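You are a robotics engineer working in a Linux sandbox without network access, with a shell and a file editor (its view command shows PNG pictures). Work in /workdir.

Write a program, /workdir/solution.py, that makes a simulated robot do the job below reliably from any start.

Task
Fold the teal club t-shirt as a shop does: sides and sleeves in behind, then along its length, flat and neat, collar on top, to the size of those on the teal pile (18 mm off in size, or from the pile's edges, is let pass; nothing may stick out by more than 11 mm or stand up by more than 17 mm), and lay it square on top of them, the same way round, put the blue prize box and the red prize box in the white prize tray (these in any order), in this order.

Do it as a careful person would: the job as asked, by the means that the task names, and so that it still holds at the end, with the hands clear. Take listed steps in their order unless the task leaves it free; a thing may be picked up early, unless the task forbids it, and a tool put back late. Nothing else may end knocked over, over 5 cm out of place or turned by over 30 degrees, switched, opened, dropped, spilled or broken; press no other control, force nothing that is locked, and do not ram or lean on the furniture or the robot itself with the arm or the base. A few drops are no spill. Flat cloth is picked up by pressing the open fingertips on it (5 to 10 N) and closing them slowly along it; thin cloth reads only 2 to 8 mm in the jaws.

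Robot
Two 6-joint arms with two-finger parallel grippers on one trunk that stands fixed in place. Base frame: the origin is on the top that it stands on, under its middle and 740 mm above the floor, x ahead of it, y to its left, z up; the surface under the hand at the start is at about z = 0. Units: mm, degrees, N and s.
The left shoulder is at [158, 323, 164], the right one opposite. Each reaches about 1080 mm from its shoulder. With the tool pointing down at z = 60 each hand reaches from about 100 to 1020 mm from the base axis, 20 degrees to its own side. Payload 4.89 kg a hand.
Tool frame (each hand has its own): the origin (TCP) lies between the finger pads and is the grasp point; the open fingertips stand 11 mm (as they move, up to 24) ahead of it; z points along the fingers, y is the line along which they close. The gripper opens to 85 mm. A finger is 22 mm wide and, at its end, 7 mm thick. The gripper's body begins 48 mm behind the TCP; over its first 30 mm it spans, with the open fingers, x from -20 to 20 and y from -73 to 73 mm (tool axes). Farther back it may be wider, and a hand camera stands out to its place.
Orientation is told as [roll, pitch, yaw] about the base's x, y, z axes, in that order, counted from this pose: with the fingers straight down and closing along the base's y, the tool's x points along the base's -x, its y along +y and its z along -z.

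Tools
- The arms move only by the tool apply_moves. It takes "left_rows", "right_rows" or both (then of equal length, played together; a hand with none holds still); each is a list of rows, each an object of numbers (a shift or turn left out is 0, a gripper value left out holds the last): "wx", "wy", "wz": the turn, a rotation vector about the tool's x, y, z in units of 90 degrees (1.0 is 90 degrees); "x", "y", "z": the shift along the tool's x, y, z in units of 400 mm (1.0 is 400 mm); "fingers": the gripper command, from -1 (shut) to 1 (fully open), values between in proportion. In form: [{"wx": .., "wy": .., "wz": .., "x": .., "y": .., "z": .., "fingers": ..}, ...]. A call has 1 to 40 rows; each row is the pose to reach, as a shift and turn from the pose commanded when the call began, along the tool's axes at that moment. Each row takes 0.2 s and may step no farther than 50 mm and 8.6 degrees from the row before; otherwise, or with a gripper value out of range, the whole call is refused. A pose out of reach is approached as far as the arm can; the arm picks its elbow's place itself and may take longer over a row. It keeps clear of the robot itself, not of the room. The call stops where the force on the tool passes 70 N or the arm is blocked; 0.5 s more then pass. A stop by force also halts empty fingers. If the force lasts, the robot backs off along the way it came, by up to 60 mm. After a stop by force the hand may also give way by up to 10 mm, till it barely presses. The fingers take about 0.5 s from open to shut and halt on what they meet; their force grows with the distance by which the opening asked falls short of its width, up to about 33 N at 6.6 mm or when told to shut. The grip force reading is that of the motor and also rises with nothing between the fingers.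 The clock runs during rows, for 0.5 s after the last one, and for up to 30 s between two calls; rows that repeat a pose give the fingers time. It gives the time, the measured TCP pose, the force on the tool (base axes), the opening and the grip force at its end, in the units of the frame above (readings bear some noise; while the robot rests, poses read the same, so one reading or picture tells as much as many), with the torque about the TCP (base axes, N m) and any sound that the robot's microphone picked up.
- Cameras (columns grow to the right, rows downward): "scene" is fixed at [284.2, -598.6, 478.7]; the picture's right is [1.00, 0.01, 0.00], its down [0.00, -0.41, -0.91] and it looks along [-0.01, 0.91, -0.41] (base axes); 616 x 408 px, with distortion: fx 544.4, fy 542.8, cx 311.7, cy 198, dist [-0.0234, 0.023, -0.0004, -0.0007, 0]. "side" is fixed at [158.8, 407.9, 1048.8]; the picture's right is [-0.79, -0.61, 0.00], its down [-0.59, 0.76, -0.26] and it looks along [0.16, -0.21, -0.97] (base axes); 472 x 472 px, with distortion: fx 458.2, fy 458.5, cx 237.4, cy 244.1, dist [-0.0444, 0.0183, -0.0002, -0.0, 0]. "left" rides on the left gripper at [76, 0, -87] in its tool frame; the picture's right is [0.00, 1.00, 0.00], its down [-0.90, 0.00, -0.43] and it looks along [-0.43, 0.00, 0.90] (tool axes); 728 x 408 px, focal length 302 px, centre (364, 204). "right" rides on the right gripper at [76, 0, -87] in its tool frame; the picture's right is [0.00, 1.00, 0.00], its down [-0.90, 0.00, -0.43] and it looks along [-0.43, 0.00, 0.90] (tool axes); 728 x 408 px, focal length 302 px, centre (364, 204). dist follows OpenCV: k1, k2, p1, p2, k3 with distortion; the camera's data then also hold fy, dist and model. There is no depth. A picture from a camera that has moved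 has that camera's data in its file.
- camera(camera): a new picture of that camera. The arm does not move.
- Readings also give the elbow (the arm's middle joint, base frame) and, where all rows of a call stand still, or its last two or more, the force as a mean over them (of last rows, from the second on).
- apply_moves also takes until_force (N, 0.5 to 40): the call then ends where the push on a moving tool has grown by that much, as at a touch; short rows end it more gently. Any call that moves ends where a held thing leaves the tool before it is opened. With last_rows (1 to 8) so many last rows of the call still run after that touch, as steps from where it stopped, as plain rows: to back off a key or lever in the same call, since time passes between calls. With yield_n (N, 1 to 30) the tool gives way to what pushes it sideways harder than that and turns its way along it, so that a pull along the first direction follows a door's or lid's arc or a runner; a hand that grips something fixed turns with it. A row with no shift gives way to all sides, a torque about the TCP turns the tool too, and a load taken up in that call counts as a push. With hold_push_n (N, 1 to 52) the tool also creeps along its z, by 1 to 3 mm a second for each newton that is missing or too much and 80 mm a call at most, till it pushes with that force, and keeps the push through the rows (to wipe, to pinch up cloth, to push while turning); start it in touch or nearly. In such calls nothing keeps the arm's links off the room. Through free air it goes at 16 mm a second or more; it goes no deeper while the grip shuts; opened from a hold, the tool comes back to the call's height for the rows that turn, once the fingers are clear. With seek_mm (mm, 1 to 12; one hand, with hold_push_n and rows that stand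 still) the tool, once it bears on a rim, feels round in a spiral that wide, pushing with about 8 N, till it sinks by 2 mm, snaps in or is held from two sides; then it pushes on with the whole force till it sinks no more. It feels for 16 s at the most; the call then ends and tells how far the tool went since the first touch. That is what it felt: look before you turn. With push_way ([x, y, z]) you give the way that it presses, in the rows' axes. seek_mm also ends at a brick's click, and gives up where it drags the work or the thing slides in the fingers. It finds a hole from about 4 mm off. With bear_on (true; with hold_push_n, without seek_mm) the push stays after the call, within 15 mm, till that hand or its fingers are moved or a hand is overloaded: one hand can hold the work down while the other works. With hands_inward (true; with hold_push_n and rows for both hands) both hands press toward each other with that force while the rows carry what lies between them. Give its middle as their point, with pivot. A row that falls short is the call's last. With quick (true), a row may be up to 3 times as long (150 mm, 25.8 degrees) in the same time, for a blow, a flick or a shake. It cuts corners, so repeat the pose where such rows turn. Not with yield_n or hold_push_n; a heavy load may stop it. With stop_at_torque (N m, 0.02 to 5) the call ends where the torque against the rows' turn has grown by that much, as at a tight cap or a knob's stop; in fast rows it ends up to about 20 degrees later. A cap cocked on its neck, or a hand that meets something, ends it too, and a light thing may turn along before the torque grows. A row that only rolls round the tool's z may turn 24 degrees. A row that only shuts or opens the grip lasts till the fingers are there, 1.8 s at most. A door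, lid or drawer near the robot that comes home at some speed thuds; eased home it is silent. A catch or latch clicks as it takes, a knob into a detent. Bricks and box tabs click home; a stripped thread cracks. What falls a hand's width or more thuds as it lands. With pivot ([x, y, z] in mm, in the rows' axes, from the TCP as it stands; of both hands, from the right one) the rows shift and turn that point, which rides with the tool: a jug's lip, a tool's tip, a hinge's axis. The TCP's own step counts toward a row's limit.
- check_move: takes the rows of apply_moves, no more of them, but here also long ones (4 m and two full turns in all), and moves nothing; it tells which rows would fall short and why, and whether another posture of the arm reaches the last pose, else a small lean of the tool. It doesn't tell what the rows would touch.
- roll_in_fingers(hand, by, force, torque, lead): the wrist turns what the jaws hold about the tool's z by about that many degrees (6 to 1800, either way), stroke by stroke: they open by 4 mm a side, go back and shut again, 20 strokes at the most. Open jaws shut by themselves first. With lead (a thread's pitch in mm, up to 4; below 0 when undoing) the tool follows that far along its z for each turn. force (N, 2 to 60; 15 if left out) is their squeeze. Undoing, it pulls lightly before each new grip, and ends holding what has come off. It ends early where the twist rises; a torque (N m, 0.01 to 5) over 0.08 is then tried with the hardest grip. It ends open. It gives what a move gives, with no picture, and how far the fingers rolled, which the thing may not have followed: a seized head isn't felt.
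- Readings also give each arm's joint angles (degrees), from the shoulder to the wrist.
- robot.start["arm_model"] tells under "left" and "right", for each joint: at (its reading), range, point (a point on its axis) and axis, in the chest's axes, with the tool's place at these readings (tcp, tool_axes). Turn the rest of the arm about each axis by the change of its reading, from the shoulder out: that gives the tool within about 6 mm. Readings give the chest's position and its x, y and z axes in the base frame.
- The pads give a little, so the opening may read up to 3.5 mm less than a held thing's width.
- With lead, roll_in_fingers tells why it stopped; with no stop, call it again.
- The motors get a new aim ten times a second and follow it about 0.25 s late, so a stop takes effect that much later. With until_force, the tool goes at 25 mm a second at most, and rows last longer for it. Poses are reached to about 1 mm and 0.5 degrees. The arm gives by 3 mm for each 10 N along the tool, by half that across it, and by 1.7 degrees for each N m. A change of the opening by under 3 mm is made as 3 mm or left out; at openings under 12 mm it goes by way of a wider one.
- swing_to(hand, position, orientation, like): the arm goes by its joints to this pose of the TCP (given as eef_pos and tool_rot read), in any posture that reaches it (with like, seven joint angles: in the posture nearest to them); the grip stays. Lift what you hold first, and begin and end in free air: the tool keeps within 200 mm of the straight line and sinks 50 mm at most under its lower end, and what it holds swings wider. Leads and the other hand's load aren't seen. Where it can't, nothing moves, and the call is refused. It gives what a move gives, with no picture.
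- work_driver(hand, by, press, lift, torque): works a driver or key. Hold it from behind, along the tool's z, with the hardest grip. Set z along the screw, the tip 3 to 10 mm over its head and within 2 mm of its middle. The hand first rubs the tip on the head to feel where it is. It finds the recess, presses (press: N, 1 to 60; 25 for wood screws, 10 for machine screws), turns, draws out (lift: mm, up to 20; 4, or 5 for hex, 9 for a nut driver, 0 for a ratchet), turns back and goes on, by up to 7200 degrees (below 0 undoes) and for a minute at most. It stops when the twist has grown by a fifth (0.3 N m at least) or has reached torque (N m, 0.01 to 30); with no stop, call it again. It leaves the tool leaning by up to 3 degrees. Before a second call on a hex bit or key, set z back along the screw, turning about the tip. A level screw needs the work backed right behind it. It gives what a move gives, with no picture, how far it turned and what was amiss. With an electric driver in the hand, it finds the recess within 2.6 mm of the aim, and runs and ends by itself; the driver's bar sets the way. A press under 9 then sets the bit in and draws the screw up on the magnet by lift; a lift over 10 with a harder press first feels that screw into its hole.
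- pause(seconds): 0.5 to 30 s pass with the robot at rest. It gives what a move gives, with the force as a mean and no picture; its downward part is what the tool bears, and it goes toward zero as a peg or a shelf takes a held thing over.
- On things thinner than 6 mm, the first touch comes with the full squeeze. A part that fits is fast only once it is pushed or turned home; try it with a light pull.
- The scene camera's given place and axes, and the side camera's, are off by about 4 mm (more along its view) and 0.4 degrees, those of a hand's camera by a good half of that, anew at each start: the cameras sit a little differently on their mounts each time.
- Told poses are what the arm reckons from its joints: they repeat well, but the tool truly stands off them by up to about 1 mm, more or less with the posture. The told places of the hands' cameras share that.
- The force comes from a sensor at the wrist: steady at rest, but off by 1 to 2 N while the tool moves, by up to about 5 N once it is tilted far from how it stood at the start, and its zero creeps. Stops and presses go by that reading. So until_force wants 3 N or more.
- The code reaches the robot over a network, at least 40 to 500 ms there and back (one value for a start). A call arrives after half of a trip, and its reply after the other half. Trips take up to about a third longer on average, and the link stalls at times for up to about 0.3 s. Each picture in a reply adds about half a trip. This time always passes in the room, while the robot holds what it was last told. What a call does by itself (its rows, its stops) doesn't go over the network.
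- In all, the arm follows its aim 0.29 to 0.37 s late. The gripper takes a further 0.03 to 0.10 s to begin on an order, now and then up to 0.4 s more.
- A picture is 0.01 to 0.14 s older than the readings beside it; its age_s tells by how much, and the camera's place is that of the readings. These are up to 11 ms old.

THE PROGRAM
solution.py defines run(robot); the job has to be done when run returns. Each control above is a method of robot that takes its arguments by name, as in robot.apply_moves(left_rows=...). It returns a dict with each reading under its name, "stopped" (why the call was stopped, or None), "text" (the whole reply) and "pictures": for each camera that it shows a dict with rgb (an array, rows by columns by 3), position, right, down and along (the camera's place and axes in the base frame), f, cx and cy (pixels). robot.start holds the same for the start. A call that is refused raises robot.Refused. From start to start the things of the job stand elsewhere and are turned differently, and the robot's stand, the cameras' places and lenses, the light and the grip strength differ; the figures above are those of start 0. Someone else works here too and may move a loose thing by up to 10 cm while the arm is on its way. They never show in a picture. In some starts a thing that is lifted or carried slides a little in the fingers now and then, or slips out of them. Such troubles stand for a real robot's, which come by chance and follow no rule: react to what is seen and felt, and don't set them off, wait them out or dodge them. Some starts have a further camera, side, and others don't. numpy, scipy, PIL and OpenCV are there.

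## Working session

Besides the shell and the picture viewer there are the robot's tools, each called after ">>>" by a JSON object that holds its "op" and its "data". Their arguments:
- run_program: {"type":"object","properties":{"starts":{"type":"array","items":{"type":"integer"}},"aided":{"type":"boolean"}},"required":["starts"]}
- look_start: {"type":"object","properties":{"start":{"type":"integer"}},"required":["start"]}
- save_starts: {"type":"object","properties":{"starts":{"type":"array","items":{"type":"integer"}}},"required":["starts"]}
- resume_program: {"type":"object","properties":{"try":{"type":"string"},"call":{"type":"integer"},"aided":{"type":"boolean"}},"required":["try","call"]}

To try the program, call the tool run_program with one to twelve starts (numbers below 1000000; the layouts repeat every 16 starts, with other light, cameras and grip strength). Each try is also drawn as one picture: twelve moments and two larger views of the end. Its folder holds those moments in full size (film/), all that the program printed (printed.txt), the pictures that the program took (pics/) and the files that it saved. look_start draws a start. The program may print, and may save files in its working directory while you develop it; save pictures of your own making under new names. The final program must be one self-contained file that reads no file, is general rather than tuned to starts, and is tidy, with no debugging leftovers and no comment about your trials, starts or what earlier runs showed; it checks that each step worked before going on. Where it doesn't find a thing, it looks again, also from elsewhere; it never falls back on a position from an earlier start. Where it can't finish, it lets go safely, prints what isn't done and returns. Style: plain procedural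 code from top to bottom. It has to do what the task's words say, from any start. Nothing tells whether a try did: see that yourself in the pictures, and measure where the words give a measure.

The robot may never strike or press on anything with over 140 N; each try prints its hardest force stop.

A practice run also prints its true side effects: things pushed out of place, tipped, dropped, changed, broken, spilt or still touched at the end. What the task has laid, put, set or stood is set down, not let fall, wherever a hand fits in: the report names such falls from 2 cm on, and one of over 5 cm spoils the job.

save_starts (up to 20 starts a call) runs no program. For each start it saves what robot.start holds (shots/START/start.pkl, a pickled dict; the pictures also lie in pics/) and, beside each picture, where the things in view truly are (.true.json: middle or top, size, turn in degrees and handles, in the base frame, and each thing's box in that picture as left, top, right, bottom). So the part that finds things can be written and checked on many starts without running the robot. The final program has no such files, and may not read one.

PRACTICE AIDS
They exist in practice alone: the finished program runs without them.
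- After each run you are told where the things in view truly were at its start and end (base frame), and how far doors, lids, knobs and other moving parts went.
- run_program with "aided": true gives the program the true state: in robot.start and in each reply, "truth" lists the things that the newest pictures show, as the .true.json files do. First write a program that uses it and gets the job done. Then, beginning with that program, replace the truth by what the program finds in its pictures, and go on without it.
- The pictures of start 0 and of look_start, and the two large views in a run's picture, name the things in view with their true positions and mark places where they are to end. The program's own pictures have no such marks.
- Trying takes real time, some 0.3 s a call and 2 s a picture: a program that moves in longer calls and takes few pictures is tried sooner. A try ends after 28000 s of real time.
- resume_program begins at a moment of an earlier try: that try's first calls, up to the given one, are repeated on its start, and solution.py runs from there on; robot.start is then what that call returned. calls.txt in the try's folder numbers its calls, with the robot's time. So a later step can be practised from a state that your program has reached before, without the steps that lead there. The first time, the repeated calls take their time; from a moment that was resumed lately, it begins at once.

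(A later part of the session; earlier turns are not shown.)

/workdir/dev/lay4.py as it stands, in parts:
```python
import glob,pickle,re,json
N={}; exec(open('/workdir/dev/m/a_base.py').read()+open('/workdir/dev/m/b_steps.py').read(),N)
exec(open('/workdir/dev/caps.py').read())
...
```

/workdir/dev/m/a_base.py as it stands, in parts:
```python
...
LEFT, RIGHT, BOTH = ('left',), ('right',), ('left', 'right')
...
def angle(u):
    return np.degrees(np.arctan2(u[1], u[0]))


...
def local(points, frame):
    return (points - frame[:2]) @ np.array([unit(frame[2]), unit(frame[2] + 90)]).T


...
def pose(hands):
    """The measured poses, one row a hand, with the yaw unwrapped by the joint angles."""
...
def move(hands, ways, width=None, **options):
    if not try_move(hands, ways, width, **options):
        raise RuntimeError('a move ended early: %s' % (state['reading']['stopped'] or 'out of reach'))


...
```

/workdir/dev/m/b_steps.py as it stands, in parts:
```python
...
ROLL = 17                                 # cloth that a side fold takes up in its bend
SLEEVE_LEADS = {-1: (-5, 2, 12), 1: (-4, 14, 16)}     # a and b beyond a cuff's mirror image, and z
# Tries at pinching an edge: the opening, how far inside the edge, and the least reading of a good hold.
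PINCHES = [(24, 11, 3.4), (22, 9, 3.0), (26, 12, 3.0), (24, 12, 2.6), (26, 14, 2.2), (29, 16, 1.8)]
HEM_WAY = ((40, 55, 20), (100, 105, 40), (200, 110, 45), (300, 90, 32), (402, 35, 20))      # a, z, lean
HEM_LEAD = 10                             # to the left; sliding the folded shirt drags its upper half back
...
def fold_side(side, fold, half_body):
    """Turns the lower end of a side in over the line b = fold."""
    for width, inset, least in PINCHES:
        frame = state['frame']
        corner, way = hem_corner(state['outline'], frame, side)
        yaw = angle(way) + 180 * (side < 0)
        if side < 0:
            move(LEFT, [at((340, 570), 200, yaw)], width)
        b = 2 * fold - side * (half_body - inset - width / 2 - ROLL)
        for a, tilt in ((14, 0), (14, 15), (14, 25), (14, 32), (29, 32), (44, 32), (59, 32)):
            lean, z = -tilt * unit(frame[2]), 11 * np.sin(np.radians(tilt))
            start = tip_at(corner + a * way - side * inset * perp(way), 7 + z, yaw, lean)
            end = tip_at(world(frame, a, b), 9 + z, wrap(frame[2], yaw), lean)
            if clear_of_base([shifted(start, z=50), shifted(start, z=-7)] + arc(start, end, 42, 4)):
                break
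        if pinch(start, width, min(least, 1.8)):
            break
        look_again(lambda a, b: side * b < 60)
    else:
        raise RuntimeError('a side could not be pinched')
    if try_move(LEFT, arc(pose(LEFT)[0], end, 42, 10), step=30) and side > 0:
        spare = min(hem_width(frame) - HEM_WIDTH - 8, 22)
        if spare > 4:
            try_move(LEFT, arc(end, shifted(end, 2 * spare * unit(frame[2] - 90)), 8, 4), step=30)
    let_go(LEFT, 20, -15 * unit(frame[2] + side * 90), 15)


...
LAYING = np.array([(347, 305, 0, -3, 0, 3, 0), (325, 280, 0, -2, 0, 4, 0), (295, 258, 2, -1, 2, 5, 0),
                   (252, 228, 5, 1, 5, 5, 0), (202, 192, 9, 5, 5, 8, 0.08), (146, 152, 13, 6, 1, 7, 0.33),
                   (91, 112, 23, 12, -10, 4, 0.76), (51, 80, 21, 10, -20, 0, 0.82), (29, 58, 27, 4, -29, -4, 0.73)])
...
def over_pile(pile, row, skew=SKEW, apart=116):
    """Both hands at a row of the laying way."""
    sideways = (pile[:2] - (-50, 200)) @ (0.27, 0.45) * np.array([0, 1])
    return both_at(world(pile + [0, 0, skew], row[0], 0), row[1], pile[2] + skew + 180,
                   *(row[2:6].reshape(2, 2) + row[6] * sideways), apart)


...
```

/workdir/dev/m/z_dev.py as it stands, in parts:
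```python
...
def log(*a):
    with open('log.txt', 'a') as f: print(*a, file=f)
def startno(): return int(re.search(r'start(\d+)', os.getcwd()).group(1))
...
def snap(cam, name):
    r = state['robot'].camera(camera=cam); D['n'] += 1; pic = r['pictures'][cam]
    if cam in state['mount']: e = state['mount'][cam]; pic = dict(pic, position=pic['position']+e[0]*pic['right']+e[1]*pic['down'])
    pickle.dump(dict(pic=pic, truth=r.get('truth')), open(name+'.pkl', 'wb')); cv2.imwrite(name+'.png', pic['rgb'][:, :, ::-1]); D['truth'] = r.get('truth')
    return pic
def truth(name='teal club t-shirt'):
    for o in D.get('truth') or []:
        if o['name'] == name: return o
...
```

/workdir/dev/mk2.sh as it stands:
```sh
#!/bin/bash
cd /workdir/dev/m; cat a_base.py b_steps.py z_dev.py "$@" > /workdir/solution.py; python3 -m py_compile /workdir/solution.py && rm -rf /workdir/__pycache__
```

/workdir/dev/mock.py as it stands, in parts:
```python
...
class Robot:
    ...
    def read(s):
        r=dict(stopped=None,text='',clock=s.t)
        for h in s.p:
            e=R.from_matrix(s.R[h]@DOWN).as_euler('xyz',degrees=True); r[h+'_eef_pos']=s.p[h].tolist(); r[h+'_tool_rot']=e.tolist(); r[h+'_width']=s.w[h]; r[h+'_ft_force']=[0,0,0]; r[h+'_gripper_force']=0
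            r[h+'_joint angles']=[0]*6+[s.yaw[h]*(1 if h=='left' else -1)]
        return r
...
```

```bash
cd /workdir; grep -h ^STRIP runs/035*/log.txt runs/036*/log.txt | cut -c1-150; python3 - <<'E'
import re,glob,numpy as np
for r in ('033','035','036'):
    R=[]
    for f in glob.glob('/workdir/runs/%s*/log.txt'%r):
        for l in open(f):
            if l.startswith('STRIP'):
                m=re.findall(r'(\d+):(-?\d+)/(-?\d+)',l)
                if len(m)==9: R.append(np.array(m,float))
    R=np.array(R); print(r,len(R)); print(np.round(R.mean(0).T)); print(np.round(R.std(0).T[1:]))
E
```

```text
STRIP 15:88/-96 60:92/-97 120:97/-100 180:99/-101 240:102/-103 300:104/-101 360:102/-102 420:105/-102 450:105/-103 a -3..483
STRIP 15:94/-90 60:98/-95 120:100/-97 180:102/-99 240:105/-101 300:106/-98 360:103/-103 420:99/-105 450:97/-107 a -3..484
STRIP 15:86/-108 60:89/-108 120:92/-108 180:94/-108 240:98/-105 300:99/-103 360:98/-102 420:96/-101 450:98/-102 a -3..486
STRIP 15:91/-99 60:95/-99 120:97/-103 180:101/-104 240:102/-106 300:99/-103 360:92/-105 420:99/-104 450:101/-100 a 0..485
STRIP 15:90/-92 60:93/-95 120:98/-97 180:100/-101 240:103/-104 300:106/-102 360:101/-101 420:104/-104 450:102/-104 a -1..487
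STRIP 15:91/-96 60:99/-96 120:102/-98 180:105/-99 240:106/-101 300:104/-102 360:101/-105 420:96/-107 450:91/-107 a -2..480
STRIP 15:79/-105 60:82/-108 120:86/-110 180:90/-113 240:94/-111 300:98/-109 360:97/-106 420:92/-96 450:87/-100 a -1..491
STRIP 15:101/-90 60:104/-94 120:104/-97 180:102/-101 240:100/-101 300:97/-101 360:96/-102 420:94/-103 450:91/-104 a 1..481
STRIP 15:102/-91 60:104/-95 120:108/-97 180:112/-100 240:109/-102 300:106/-99 360:105/-104 420:101/-107 450:101/-110 a -1..486
STRIP 15:94/-98 60:96/-99 120:100/-101 180:106/-103 240:106/-103 300:103/-101 360:101/-104 420:98/-105 450:94/-106 a -5..482
STRIP 15:81/-101 60:84/-105 120:87/-109 180:91/-110 240:94/-110 300:96/-106 360:96/-99 420:95/-101 450:96/-102 a -1..487
STRIP 15:92/-97 60:96/-97 120:99/-99 180:102/-101 240:105/-103 300:106/-102 360:105/-99 420:100/-104 450:97/-106 a -1..490
STRIP 15:89/-100 60:95/-103 120:100/-103 180:103/-102 240:103/-103 300:102/-101 360:100/-106 420:94/-107 450:88/-106 a -3..482
STRIP 15:99/-87 60:102/-92 120:104/-96 180:101/-100 240:101/-101 300:98/-100 360:98/-100 420:92/-105 450:90/-106 a -3..481
STRIP 15:80/-102 60:83/-107 120:86/-111 180:89/-111 240:91/-112 300:92/-108 360:94/-106 420:99/-101 450:96/-102 a -2..489
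STRIP 15:94/-91 60:98/-95 120:99/-100 180:102/-102 240:103/-103 300:102/-103 360:98/-99 420:93/-97 450:92/-96 a -0..484
STRIP 15:91/-95 60:95/-97 120:99/-100 180:102/-102 240:104/-103 300:106/-102 360:103/-97 420:100/-97 450:98/-94 a 0..485
STRIP 15:91/-97 60:95/-97 120:98/-99 180:102/-101 240:104/-102 300:108/-99 360:108/-102 420:103/-104 450:101/-106 a -1..487
STRIP 15:84/-97 60:87/-100 120:92/-104 180:96/-106 240:98/-108 300:98/-104 360:98/-104 420:97/-101 450:97/-102 a -1..484
STRIP 15:98/-96 60:100/-101 120:104/-105 180:110/-105 240:107/-105 300:102/-102 360:97/-98 420:88/-99 450:82/-102 a -2..483
STRIP 15:96/-91 60:99/-93 120:102/-99 180:105/-103 240:105/-104 300:102/-105 360:100/-106 420:96/-107 450:93/-108 a -4..483
STRIP 15:91/-112 60:96/-110 120:100/-107 180:103/-98 240:106/-101 300:105/-102 360:103/-105 420:99/-105 450:93/-107 a 0..482
STRIP 15:94/-92 60:97/-97 120:99/-101 180:101/-107 240:102/-109 300:100/-106 360:98/-100 420:98/-103 450:94/-103 a -1..485
STRIP 15:99/-88 60:102/-93 120:103/-98 180:103/-101 240:103/-104 300:101/-103 360:99/-102 420:102/-99 450:104/-96 a -2..485
033 11
[[  15.   60.  120.  180.  240.  300.  360.  420.  450.]
 [ 103.  105.  108.  109.  108.  107.  104.  100.   98.]
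 [ -96.  -98. -101. -103. -104. -103. -107. -110. -112.]]
[[8. 7. 6. 4. 4. 4. 4. 4. 4.]
 [4. 3. 3. 4. 3. 3. 3. 3. 4.]]
035 12
[[  15.   60.  120.  180.  240.  300.  360.  420.  450.]
 [  91.   94.   98.  100.  102.  102.  100.   98.   97.]
 [ -97.  -99. -101. -103. -104. -102. -103. -103. -104.]]
[[7. 7. 6. 6. 5. 4. 4. 4. 5.]
 [6. 5. 5. 4. 3. 3. 2. 3. 3.]]
036 12
[[  15.   60.  120.  180.  240.  300.  360.  420.  450.]
 [  92.   96.   99.  101.  102.  101.  100.   97.   94.]
 [ -96.  -99. -102. -103. -105. -103. -102. -102. -102.]]
[[6. 5. 5. 5. 4. 4. 3. 4. 6.]
 [7. 5. 4. 3. 3. 2. 3. 3. 5.]]
```

```bash
cd /workdir; cp dev/m/b_steps.py dev/m/b_steps_036.txt; python3 - <<'E'
p='dev/m/b_steps.py'; s=open(p).read()
s=s.replace("((40, 55, 20), (100, 105, 40), (200, 110, 45), (300, 90, 32), (402, 35, 20))","((40, 55, 20), (100, 110, 40), (200, 120, 45), (300, 100, 32), (413, 35, 20))")
s=s.replace("""SLEEVE_LEADS = {-1: (-5, 2, 12), 1: (-4, 14, 16)} ""","""SEAM_LEADS = {-1: 7, 1: 0}                # b beyond the mirror image of a lower corner
SLEEVE_LEADS = {-1: (8, 6, 12), 1: (3, 14, 16)}   """)
s=s.replace("b = 2 * fold - side * (half_body - inset - width / 2 - ROLL)","b = 2 * fold - side * (half_body - inset - width / 2 - ROLL + SEAM_LEADS[side])")
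open(p,'w').write(s)
E
cat > dev/m/x6.py <<'E'
_run = run
def run(robot):
    k = startno() % 16
    if k // 2 % 2: SLEEVE_LEADS[1] = (-4, 14, 16)
    log('VARIANT', SLEEVE_LEADS, 'lean kept' if k % 2 == 0 else 'lean undone')
    _run(robot)
def measure(tag):
    snap('right', tag); t = truth(); q = pose(BOTH); hf = np.r_[q[:, :2].mean(0), angle(q[0, :2]-q[1, :2])-90]
    f = lambda P: [[*local(np.array(p[:2]), hf).round().astype(int).tolist(), int(p[2])] for p in P]
    if t: log(tag, f(t['own_corners']+[t['neck']]), f(t['corners']))
_lay = lay_on_pile
def lay_on_pile(pile):
    measure('HANG0'); plain = LAYING.copy()
    LAYING[:4, 3] -= (12, 12, 11, 6); LAYING[:4, 5] += (12, 12, 11, 6)
    move(BOTH, [over_pile(pile, LAYING[0])], turn=5, rest=2); measure('HANG1')
    if startno() % 2:
        LAYING[:] = plain
        move(BOTH, [over_pile(pile, LAYING[0])], turn=5, rest=2); measure('HANG2')
    _lay(pile)
E
bash dev/mk2.sh x6.py; sed -n 66,80p dev/m/b_steps.py; cat dev/mock.py | head -60
```

```text
# Places on the spread shirt are told in its frame, which stands at the middle of the hem.
# Side -1, the right one, is folded first, then side 1.
CUFF_LOW, CUFF_SPAN = np.array([279, 219]), np.array([101, 59])
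HEM_WIDTH, CHEST_WIDTH = 186, 202         # of the shirt with its sides folded in
ROLL = 17                                 # cloth that a side fold takes up in its bend
SEAM_LEADS = {-1: 7, 1: 0}                # b beyond the mirror image of a lower corner
SLEEVE_LEADS = {-1: (8, 6, 12), 1: (3, 14, 16)}       # a and b beyond a cuff's mirror image, and z
# Tries at pinching an edge: the opening, how far inside the edge, and the least reading of a good hold.
PINCHES = [(24, 11, 3.4), (22, 9, 3.0), (26, 12, 3.0), (24, 12, 2.6), (26, 14, 2.2), (29, 16, 1.8)]
HEM_WAY = ((40, 55, 20), (100, 110, 40), (200, 120, 45), (300, 100, 32), (413, 35, 20))      # a, z, lean
HEM_LEAD = 10                             # to the left; sliding the folded shirt drags its upper half back


def overview(centre, z=3, gaps=1):
# dry run of solution.py against a kinematic stand-in that renders from saved pictures' geometry: catches coding errors only
import sys,os,pickle,numpy as np,cv2,glob
from scipy.spatial.transform import Rotation as R
os.makedirs('/tmp/mock_start%s'%sys.argv[1],exist_ok=True); os.chdir('/tmp/mock_start%s'%sys.argv[1]); open('log.txt','w')
ns={}; exec(open('/workdir/solution.py').read(),ns)
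DOWN=np.diag([-1.,1,-1])
class Robot:
    Refused=KeyError
    def __init__(s):
        s.start=pickle.load(open('/workdir/shots/0/start.pkl','rb')); s.p={h:np.array(s.start[h+'_eef_pos'],float) for h in('left','right')}; s.R={h:DOWN.copy() for h in s.p}; s.w={h:85 for h in s.p}; s.yaw={h:0 for h in s.p}; s.t=0
    def read(s):
        r=dict(stopped=None,text='',clock=s.t)
        for h in s.p:
            e=R.from_matrix(s.R[h]@DOWN).as_euler('xyz',degrees=True); r[h+'_eef_pos']=s.p[h].tolist(); r[h+'_tool_rot']=e.tolist(); r[h+'_width']=s.w[h]; r[h+'_ft_force']=[0,0,0]; r[h+'_gripper_force']=0
            r[h+'_joint angles']=[0]*6+[s.yaw[h]*(1 if h=='left' else -1)]
        return r
    def apply_moves(s,left_rows=None,right_rows=None,**kw):
        for h,rows in(('left',left_rows),('right',right_rows)):
            if not rows: continue
            assert len(rows)<=40; p0,R0=s.p[h].copy(),s.R[h].copy()
            for r in rows:
                p=p0+R0@np.array([r['x'],r['y'],r['z']])*400; M=R0@R.from_rotvec(np.array([r['wx'],r['wy'],r['wz']])*90,degrees=True).as_matrix()
                d=R.from_matrix(M@s.R[h].T); assert np.linalg.norm(p-s.p[h])<=50 and np.degrees(d.magnitude())<=8.6,(h,np.linalg.norm(p-s.p[h]),np.degrees(d.magnitude()))
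                s.yaw[h]+=d.as_rotvec(degrees=True)[2]; s.p[h]=p; s.R[h]=M; s.t+=0.2/(1+bool(left_rows and right_rows))
                if 'fingers' in r: s.w[h]=max((r['fingers']+1)*42.5,(7.2 if left_rows and right_rows or s.w[h]>50 or s.w[h]==7.2 else 3.6) if h=='left' or left_rows else 49)
        return s.read()
    def check_move(s,**kw): return dict(text='every row is in reach')
    def camera(s,camera):
        h=camera if camera in s.p else 'right'; M=s.R[h]; pic=dict(position=s.p[h]+M@[76,0,-87],right=M@[0,1,0],down=M@[-.902,0,-.431],along=M@[-.431,0,.902],f=301.5,cx=364,cy=204)
        im=np.zeros((408,728,3),'u1'); im[:]=(190,145,97)
        def poly(P,z,c):
            uv=ns['project'](pic,np.array(P,float),z)
            if np.abs(uv).max()<1e4: cv2.fillPoly(im,[(uv*8).astype('i4')],c,cv2.LINE_AA,3)
        def rect(x,y,a,b,t): return [ns['world'](np.array([x,y,t]),i*a/2,j*b/2) for i,j in((1,1),(1,-1),(-1,-1),(-1,1))]
        half=[(0,180),(296,180),(279,219),(378,280),(452,151),(495,57),(484,0)]
        if not PK: poly(np.array(half+[(a,-b) for a,b in half[::-1]])+[189,625],3,(60,110,100))
        else: poly(rect(*PK),10,(60,110,100))
        poly(rect(84,201,233,206,-3),22,(60,110,100)); poly(rect(310,220,170,110,90),30,(190,175,160)); poly(rect(432,4,53,53,-105),20,(50,70,120)); poly(rect(351,26,53,53,-105),20,(190,50,40))
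        pic['rgb']=im; return dict(pictures={camera:pic},truth=[dict(name='folded',centre=[84,201,31],yaw=-93)])
PK=[]
if not os.environ.get('RAW'):
    ns['beyond_fold']=lambda *a:0; fp=ns['find_packet']
    def find_packet(c,h): PK[:]=[c[0],c[1],230,206,h]; return fp(c,h)
    ns['find_packet']=find_packet; lg=ns['let_go']
    def let_go(h,w,*a):
        if w==40: PK[:]=[560,625,230,206,0]
        return lg(h,w,*a)
    ns['let_go']=let_go
ns['run'](Robot()); os.system('grep -v "^\\[" log.txt | cut -c1-200 | tail -%s'%(sys.argv[2] if len(sys.argv)>2 else 60))
```

```bash
cd /workdir; python3 dev/mock.py 0 70 2>&1 | tail -3; python3 dev/mock.py 1 70 2>&1 | tail -3
```

```text
Stopped: the boxes could not be put in the tray
Not done: put the boxes in the tray

Stopped: the boxes could not be put in the tray
Not done: put the boxes in the tray
```

>>> {"op": "run_program", "data": {"starts": [212,213,214,215,216,217,218,219,220,221,222,225], "aided": true}}

```text
start 212: the program ran to its end; ended at 324 s after 172 calls; force stops 0; side effects: none; picture: runs/037_start212/film.png
truly, at the start (base frame, mm): teal club t-shirt middle [451.0, 640.0, 2.0], its own corners (two of the hem, then the upper outer ends) [[192.0, 456.0, 2.0], [190.0, 821.0, 2.0], [576.0, 915.0, 3.0], [579.0, 366.0, 3.0]], the middle of its top edge [675.0, 641.0, 2.0], 100% lying open; blue prize box middle [348.0, 14.0, 20.0], turned 117.0 degrees; prize tray top [314.0, 237.0, 4.0], turned -90.0 degrees; red prize box middle [423.0, 51.0, 20.0], turned 117.0 degrees; prize board middle [385.0, 32.0, 4.0], turned 117.0 degrees; white prize tray middle [314.0, 237.0, 18.0], turned -90.0 degrees
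truly, at the end (base frame, mm): teal club t-shirt middle [81.0, 215.0, 53.0], its own corners (two of the hem, then the upper outer ends) [[193.0, 285.0, 45.0], [185.0, 160.0, 49.0], [106.0, 261.0, 52.0], [133.0, 174.0, 59.0]], the middle of its top edge [212.0, 207.0, 40.0], 29% lying open; blue prize box middle [313.0, 277.0, 16.0], turned 179.0 degrees; prize tray top [314.0, 238.0, 4.0], turned -90.0 degrees; red prize box middle [314.0, 199.0, 16.0], turned 91.0 degrees; prize board middle [385.0, 32.0, 4.0], turned 117.0 degrees; white prize tray middle [314.0, 238.0, 18.0], turned -90.0 degrees; folded club t-shirt middle [89.0, 214.0, 31.0], turned -89.0 degrees; folded club t-shirt middle [98.0, 218.0, 10.0], turned -91.0 degrees
Done.

start 213: the program ran to its end; ended at 339 s after 179 calls; force stops 0; side effects: none; picture: runs/037_start213/film.png
truly, at the start (base frame, mm): teal club t-shirt middle [412.0, 650.0, 2.0], its own corners (two of the hem, then the upper outer ends) [[144.0, 479.0, 2.0], [161.0, 843.0, 3.0], [551.0, 918.0, 3.0], [526.0, 370.0, 3.0]], the middle of its top edge [636.0, 639.0, 2.0], 100% lying open; blue prize box middle [369.0, 58.0, 20.0], turned 28.0 degrees; prize tray top [309.0, 217.0, 4.0], turned -89.0 degrees; red prize box middle [409.0, -16.0, 20.0], turned 28.0 degrees; prize board middle [389.0, 21.0, 4.0], turned 28.0 degrees; white prize tray middle [309.0, 217.0, 18.0], turned -89.0 degrees
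truly, at the end (base frame, mm): teal club t-shirt middle [71.0, 192.0, 52.0], its own corners (two of the hem, then the upper outer ends) [[194.0, 244.0, 45.0], [178.0, 139.0, 49.0], [100.0, 241.0, 51.0], [118.0, 145.0, 61.0]], the middle of its top edge [198.0, 171.0, 43.0], 28% lying open; blue prize box middle [308.0, 259.0, 16.0], turned 2.0 degrees; prize tray top [309.0, 217.0, 4.0], turned -89.0 degrees; red prize box middle [310.0, 180.0, 16.0], turned 2.0 degrees; white prize tray middle [309.0, 217.0, 18.0], turned -89.0 degrees; folded club t-shirt middle [86.0, 196.0, 31.0], turned -90.0 degrees; prize board middle [389.0, 21.0, 4.0], turned 28.0 degrees; folded club t-shirt middle [95.0, 200.0, 10.0], turned -92.0 degrees
Done.

start 214: the program ran to its end; ended at 318 s after 174 calls; force stops 0; side effects: none; picture: runs/037_start214/film.png
truly, at the start (base frame, mm): teal club t-shirt middle [460.0, 657.0, 2.0], its own corners (two of the hem, then the upper outer ends) [[204.0, 470.0, 2.0], [197.0, 834.0, 3.0], [582.0, 934.0, 3.0], [592.0, 385.0, 3.0]], the middle of its top edge [684.0, 661.0, 2.0], 100% lying open; blue prize box middle [418.0, 44.0, 20.0], turned -91.0 degrees; prize tray top [310.0, 220.0, 4.0], turned -90.0 degrees; red prize box middle [334.0, 45.0, 20.0], turned -91.0 degrees; prize board middle [376.0, 44.0, 4.0], turned -91.0 degrees; white prize tray middle [310.0, 220.0, 18.0], turned -90.0 degrees
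truly, at the end (base frame, mm): teal club t-shirt middle [81.0, 201.0, 53.0], its own corners (two of the hem, then the upper outer ends) [[182.0, 263.0, 47.0], [193.0, 147.0, 56.0], [124.0, 253.0, 59.0], [128.0, 174.0, 55.0]], the middle of its top edge [205.0, 194.0, 41.0], 28% lying open; blue prize box middle [309.0, 262.0, 16.0], turned 2.0 degrees; prize tray top [310.0, 220.0, 4.0], turned -90.0 degrees; red prize box middle [311.0, 182.0, 16.0], turned -90.0 degrees; white prize tray middle [310.0, 220.0, 18.0], turned -90.0 degrees; prize board middle [376.0, 44.0, 4.0], turned -91.0 degrees; folded club t-shirt middle [85.0, 202.0, 31.0], turned -90.0 degrees; folded club t-shirt middle [94.0, 205.0, 10.0], turned -93.0 degrees
Done.

start 215: the program ran to its end; ended at 406 s after 214 calls; force stops 0; side effects: none; picture: runs/037_start215/film.png
truly, at the start (base frame, mm): teal club t-shirt middle [403.0, 659.0, 2.0], its own corners (two of the hem, then the upper outer ends) [[139.0, 483.0, 2.0], [148.0, 847.0, 3.0], [537.0, 930.0, 3.0], [523.0, 381.0, 3.0]], the middle of its top edge [627.0, 653.0, 2.0], 100% lying open; blue prize box middle [344.0, 56.0, 20.0], turned -62.0 degrees; prize tray top [260.0, 220.0, 4.0], turned -90.0 degrees; red prize box middle [270.0, 16.0, 20.0], turned -62.0 degrees; prize board middle [307.0, 36.0, 4.0], turned -62.0 degrees; white prize tray middle [260.0, 220.0, 18.0], turned -90.0 degrees
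truly, at the end (base frame, mm): teal club t-shirt middle [16.0, 170.0, 54.0], its own corners (two of the hem, then the upper outer ends) [[142.0, 233.0, 49.0], [127.0, 101.0, 47.0], [47.0, 223.0, 52.0], [59.0, 137.0, 59.0]], the middle of its top edge [135.0, 171.0, 47.0], 26% lying open; blue prize box middle [261.0, 258.0, 16.0], turned 2.0 degrees; prize tray top [260.0, 220.0, 4.0], turned -90.0 degrees; red prize box middle [264.0, 182.0, 16.0], turned -89.0 degrees; folded club t-shirt middle [32.0, 177.0, 31.0], turned -87.0 degrees; white prize tray middle [260.0, 220.0, 18.0], turned -90.0 degrees; prize board middle [307.0, 36.0, 4.0], turned -62.0 degrees; folded club t-shirt middle [42.0, 183.0, 10.0], turned -90.0 degrees
Done.

start 216: the program ran to its end; ended at 450 s after 211 calls; force stops 0; side effects: none; picture: runs/037_start216/film.png
truly, at the start (base frame, mm): teal club t-shirt middle [439.0, 643.0, 2.0], its own corners (two of the hem, then the upper outer ends) [[175.0, 466.0, 2.0], [184.0, 831.0, 3.0], [572.0, 914.0, 3.0], [560.0, 366.0, 3.0]], the middle of its top edge [663.0, 638.0, 2.0], 100% lying open; blue prize box middle [357.0, 60.0, 20.0], turned -90.0 degrees; prize tray top [310.0, 220.0, 4.0], turned -90.0 degrees; red prize box middle [273.0, 60.0, 20.0], turned -90.0 degrees; prize board middle [315.0, 60.0, 4.0], turned -90.0 degrees; white prize tray middle [310.0, 220.0, 18.0], turned -90.0 degrees
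truly, at the end (base frame, mm): teal club t-shirt middle [72.0, 207.0, 53.0], its own corners (two of the hem, then the upper outer ends) [[179.0, 264.0, 45.0], [155.0, 121.0, 50.0], [124.0, 265.0, 56.0], [126.0, 167.0, 62.0]], the middle of its top edge [206.0, 205.0, 37.0], 29% lying open; blue prize box middle [309.0, 266.0, 16.0], turned 2.0 degrees; prize tray top [309.0, 227.0, 4.0], turned -89.0 degrees; red prize box middle [311.0, 190.0, 16.0], turned -90.0 degrees; prize board middle [315.0, 60.0, 4.0], turned -90.0 degrees; white prize tray middle [309.0, 227.0, 18.0], turned -89.0 degrees; folded club t-shirt middle [82.0, 216.0, 31.0], turned -89.0 degrees; folded club t-shirt middle [91.0, 220.0, 10.0], turned -92.0 degrees
Not done: lay it square on the pile

start 217: the program ran to its end; ended at 413 s after 197 calls; force stops 0; side effects: none; picture: runs/037_start217/film.png
truly, at the start (base frame, mm): teal club t-shirt middle [449.0, 625.0, 2.0], its own corners (two of the hem, then the upper outer ends) [[189.0, 443.0, 2.0], [189.0, 807.0, 3.0], [576.0, 900.0, 3.0], [576.0, 350.0, 3.0]], the middle of its top edge [673.0, 625.0, 2.0], 100% lying open; blue prize box middle [357.0, 60.0, 20.0], turned -90.0 degrees; prize tray top [316.0, 228.0, 4.0], turned -93.0 degrees; red prize box middle [273.0, 60.0, 20.0], turned -90.0 degrees; prize board middle [315.0, 60.0, 4.0], turned -90.0 degrees; white prize tray middle [316.0, 228.0, 18.0], turned -93.0 degrees
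truly, at the end (base frame, mm): teal club t-shirt middle [75.0, 210.0, 54.0], its own corners (two of the hem, then the upper outer ends) [[184.0, 246.0, 54.0], [165.0, 143.0, 47.0], [115.0, 249.0, 55.0], [127.0, 165.0, 67.0]], the middle of its top edge [199.0, 201.0, 43.0], 27% lying open; blue prize box middle [318.0, 268.0, 16.0], turned -3.0 degrees; prize tray top [316.0, 228.0, 4.0], turned -93.0 degrees; red prize box middle [316.0, 189.0, 16.0], turned -92.0 degrees; prize board middle [315.0, 60.0, 4.0], turned -90.0 degrees; white prize tray middle [316.0, 228.0, 18.0], turned -93.0 degrees; folded club t-shirt middle [81.0, 209.0, 31.0], turned -88.0 degrees; folded club t-shirt middle [90.0, 214.0, 10.0], turned -91.0 degrees
Done.

start 218: the program ran to its end; ended at 400 s after 179 calls; force stops 0; side effects: none; picture: runs/037_start218/film.png
truly, at the start (base frame, mm): teal club t-shirt middle [459.0, 654.0, 2.0], its own corners (two of the hem, then the upper outer ends) [[196.0, 476.0, 2.0], [203.0, 841.0, 3.0], [591.0, 926.0, 3.0], [581.0, 377.0, 3.0]], the middle of its top edge [683.0, 650.0, 2.0], 100% lying open; blue prize box middle [354.0, 38.0, 20.0], turned 52.0 degrees; prize tray top [305.0, 227.0, 4.0], turned -90.0 degrees; red prize box middle [420.0, -14.0, 20.0], turned 52.0 degrees; white prize tray middle [305.0, 227.0, 18.0], turned -90.0 degrees
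truly, at the end (base frame, mm): teal club t-shirt middle [81.0, 211.0, 54.0], its own corners (two of the hem, then the upper outer ends) [[186.0, 271.0, 46.0], [189.0, 176.0, 49.0], [137.0, 257.0, 56.0], [132.0, 163.0, 63.0]], the middle of its top edge [205.0, 203.0, 40.0], 27% lying open; blue prize box middle [305.0, 268.0, 16.0], turned -179.0 degrees; prize tray top [305.0, 227.0, 4.0], turned -90.0 degrees; red prize box middle [307.0, 193.0, 16.0], turned 179.0 degrees; white prize tray middle [305.0, 227.0, 18.0], turned -90.0 degrees; prize board middle [387.0, 12.0, 4.0], turned 52.0 degrees; folded club t-shirt middle [81.0, 217.0, 31.0], turned -85.0 degrees; folded club t-shirt middle [94.0, 226.0, 10.0], turned -87.0 degrees
Done.

start 219: the program ran to its end; ended at 349 s after 177 calls; force stops 0; side effects: none; picture: runs/037_start219/film.png
truly, at the start (base frame, mm): teal club t-shirt middle [447.0, 657.0, 2.0], its own corners (two of the hem, then the upper outer ends) [[180.0, 485.0, 2.0], [195.0, 850.0, 3.0], [585.0, 926.0, 3.0], [562.0, 377.0, 3.0]], the middle of its top edge [671.0, 647.0, 2.0], 100% lying open; blue prize box middle [371.0, -27.0, 20.0], turned 170.0 degrees; prize tray top [310.0, 220.0, 4.0], turned -90.0 degrees; red prize box middle [386.0, 56.0, 20.0], turned 170.0 degrees; prize board middle [378.0, 15.0, 4.0], turned 170.0 degrees; white prize tray middle [310.0, 220.0, 18.0], turned -90.0 degrees
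truly, at the end (base frame, mm): teal club t-shirt middle [81.0, 196.0, 53.0], its own corners (two of the hem, then the upper outer ends) [[193.0, 285.0, 54.0], [197.0, 139.0, 48.0], [129.0, 243.0, 48.0], [123.0, 162.0, 64.0]], the middle of its top edge [206.0, 198.0, 41.0], 28% lying open; blue prize box middle [312.0, 263.0, 16.0], turned -179.0 degrees; prize tray top [310.0, 220.0, 4.0], turned -90.0 degrees; red prize box middle [313.0, 183.0, 16.0], turned -178.0 degrees; white prize tray middle [310.0, 220.0, 18.0], turned -90.0 degrees; prize board middle [378.0, 15.0, 4.0], turned 170.0 degrees; folded club t-shirt middle [85.0, 198.0, 31.0], turned -86.0 degrees; folded club t-shirt middle [96.0, 206.0, 10.0], turned -88.0 degrees
Done.

start 220: the program ran to its end; ended at 369 s after 177 calls; force stops 0; side effects: club tee is still touched; picture: runs/037_start220/film.png
truly, at the start (base frame, mm): teal club t-shirt middle [430.0, 664.0, 2.0], its own corners (two of the hem, then the upper outer ends) [[169.0, 483.0, 2.0], [172.0, 848.0, 3.0], [559.0, 937.0, 3.0], [555.0, 389.0, 3.0]], the middle of its top edge [654.0, 662.0, 2.0], 100% lying open; blue prize box middle [348.0, 63.0, 20.0], turned -17.0 degrees; prize tray top [310.0, 224.0, 4.0], turned -87.0 degrees; red prize box middle [323.0, -17.0, 20.0], turned -17.0 degrees; prize board middle [336.0, 23.0, 4.0], turned -17.0 degrees; white prize tray middle [310.0, 224.0, 18.0], turned -87.0 degrees; folded club t-shirt middle [82.0, 218.0, 31.0], turned -88.0 degrees
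truly, at the end (base frame, mm): teal club t-shirt middle [73.0, 218.0, 53.0], its own corners (two of the hem, then the upper outer ends) [[176.0, 289.0, 45.0], [187.0, 173.0, 43.0], [117.0, 254.0, 47.0], [120.0, 163.0, 61.0]], the middle of its top edge [196.0, 208.0, 43.0], 29% lying open; blue prize box middle [308.0, 267.0, 16.0], turned 3.0 degrees; prize tray top [310.0, 224.0, 4.0], turned -87.0 degrees; red prize box middle [311.0, 187.0, 16.0], turned 2.0 degrees; prize board middle [336.0, 23.0, 4.0], turned -17.0 degrees; white prize tray middle [310.0, 224.0, 18.0], turned -87.0 degrees; folded club t-shirt middle [82.0, 218.0, 31.0], turned -88.0 degrees; folded club t-shirt middle [91.0, 224.0, 10.0], turned -90.0 degrees
Done.

start 221: the program ran to its end; ended at 340 s after 179 calls; force stops 0; side effects: none; picture: runs/037_start221/film.png
truly, at the start (base frame, mm): teal club t-shirt middle [449.0, 625.0, 2.0], its own corners (two of the hem, then the upper outer ends) [[189.0, 443.0, 2.0], [189.0, 807.0, 3.0], [576.0, 900.0, 3.0], [576.0, 350.0, 3.0]], the middle of its top edge [673.0, 625.0, 2.0], 100% lying open; blue prize box middle [406.0, 3.0, 20.0], turned -120.0 degrees; prize tray top [310.0, 220.0, 4.0], turned -90.0 degrees; red prize box middle [333.0, 45.0, 20.0], turned -120.0 degrees; prize board middle [370.0, 24.0, 4.0], turned -120.0 degrees; white prize tray middle [310.0, 220.0, 18.0], turned -90.0 degrees
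truly, at the end (base frame, mm): teal club t-shirt middle [78.0, 210.0, 52.0], its own corners (two of the hem, then the upper outer ends) [[201.0, 285.0, 49.0], [188.0, 152.0, 51.0], [104.0, 255.0, 53.0], [120.0, 161.0, 63.0]], the middle of its top edge [202.0, 195.0, 44.0], 28% lying open; blue prize box middle [311.0, 260.0, 16.0], turned 1.0 degrees; prize tray top [310.0, 220.0, 4.0], turned -90.0 degrees; red prize box middle [311.0, 182.0, 16.0], turned -90.0 degrees; white prize tray middle [310.0, 220.0, 18.0], turned -90.0 degrees; prize board middle [370.0, 24.0, 4.0], turned -120.0 degrees; folded club t-shirt middle [86.0, 206.0, 31.0], turned -92.0 degrees; folded club t-shirt middle [95.0, 208.0, 10.0], turned -94.0 degrees
Done.

start 222: the program ran to its end; ended at 350 s after 174 calls; force stops 0; side effects: none; picture: runs/037_start222/film.png
truly, at the start (base frame, mm): teal club t-shirt middle [426.0, 652.0, 2.0], its own corners (two of the hem, then the upper outer ends) [[161.0, 478.0, 2.0], [172.0, 842.0, 3.0], [561.0, 922.0, 3.0], [544.0, 373.0, 3.0]], the middle of its top edge [650.0, 645.0, 2.0], 100% lying open; blue prize box middle [415.0, 7.0, 20.0], turned -126.0 degrees; prize tray top [311.0, 218.0, 4.0], turned -91.0 degrees; red prize box middle [347.0, 57.0, 20.0], turned -126.0 degrees; prize board middle [381.0, 32.0, 4.0], turned -126.0 degrees; white prize tray middle [311.0, 218.0, 18.0], turned -91.0 degrees
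truly, at the end (base frame, mm): teal club t-shirt middle [74.0, 202.0, 53.0], its own corners (two of the hem, then the upper outer ends) [[185.0, 229.0, 47.0], [159.0, 156.0, 50.0], [108.0, 242.0, 53.0], [140.0, 165.0, 56.0]], the middle of its top edge [206.0, 171.0, 42.0], 29% lying open; blue prize box middle [309.0, 261.0, 16.0], turned -1.0 degrees; prize tray top [311.0, 218.0, 4.0], turned -91.0 degrees; red prize box middle [309.0, 178.0, 16.0], turned 0.0 degrees; white prize tray middle [311.0, 218.0, 18.0], turned -91.0 degrees; prize board middle [381.0, 32.0, 4.0], turned -126.0 degrees; folded club t-shirt middle [86.0, 206.0, 31.0], turned -92.0 degrees; folded club t-shirt middle [95.0, 207.0, 10.0], turned -94.0 degrees
Not done: lay it square on the pile

start 225: the program ran to its end; ended at 361 s after 177 calls; force stops 0; side effects: none; picture: runs/037_start225/film.png
truly, at the start (base frame, mm): teal club t-shirt middle [430.0, 640.0, 2.0], its own corners (two of the hem, then the upper outer ends) [[167.0, 462.0, 2.0], [173.0, 826.0, 3.0], [561.0, 912.0, 3.0], [553.0, 363.0, 3.0]], the middle of its top edge [654.0, 636.0, 2.0], 100% lying open; blue prize box middle [359.0, 18.0, 20.0], turned 87.0 degrees; prize tray top [315.0, 223.0, 4.0], turned -94.0 degrees; red prize box middle [443.0, 13.0, 20.0], turned 87.0 degrees; prize board middle [401.0, 16.0, 4.0], turned 87.0 degrees; white prize tray middle [315.0, 223.0, 18.0], turned -94.0 degrees
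truly, at the end (base frame, mm): teal club t-shirt middle [78.0, 186.0, 53.0], its own corners (two of the hem, then the upper outer ends) [[200.0, 224.0, 46.0], [193.0, 105.0, 53.0], [102.0, 232.0, 51.0], [119.0, 146.0, 60.0]], the middle of its top edge [200.0, 190.0, 44.0], 27% lying open; blue prize box middle [317.0, 262.0, 16.0], turned 177.0 degrees; prize tray top [315.0, 223.0, 4.0], turned -94.0 degrees; red prize box middle [314.0, 185.0, 16.0], turned 87.0 degrees; white prize tray middle [315.0, 223.0, 18.0], turned -94.0 degrees; folded club t-shirt middle [87.0, 190.0, 31.0], turned -87.0 degrees; prize board middle [401.0, 16.0, 4.0], turned 87.0 degrees; folded club t-shirt middle [97.0, 196.0, 10.0], turned -90.0 degrees
Done.
```

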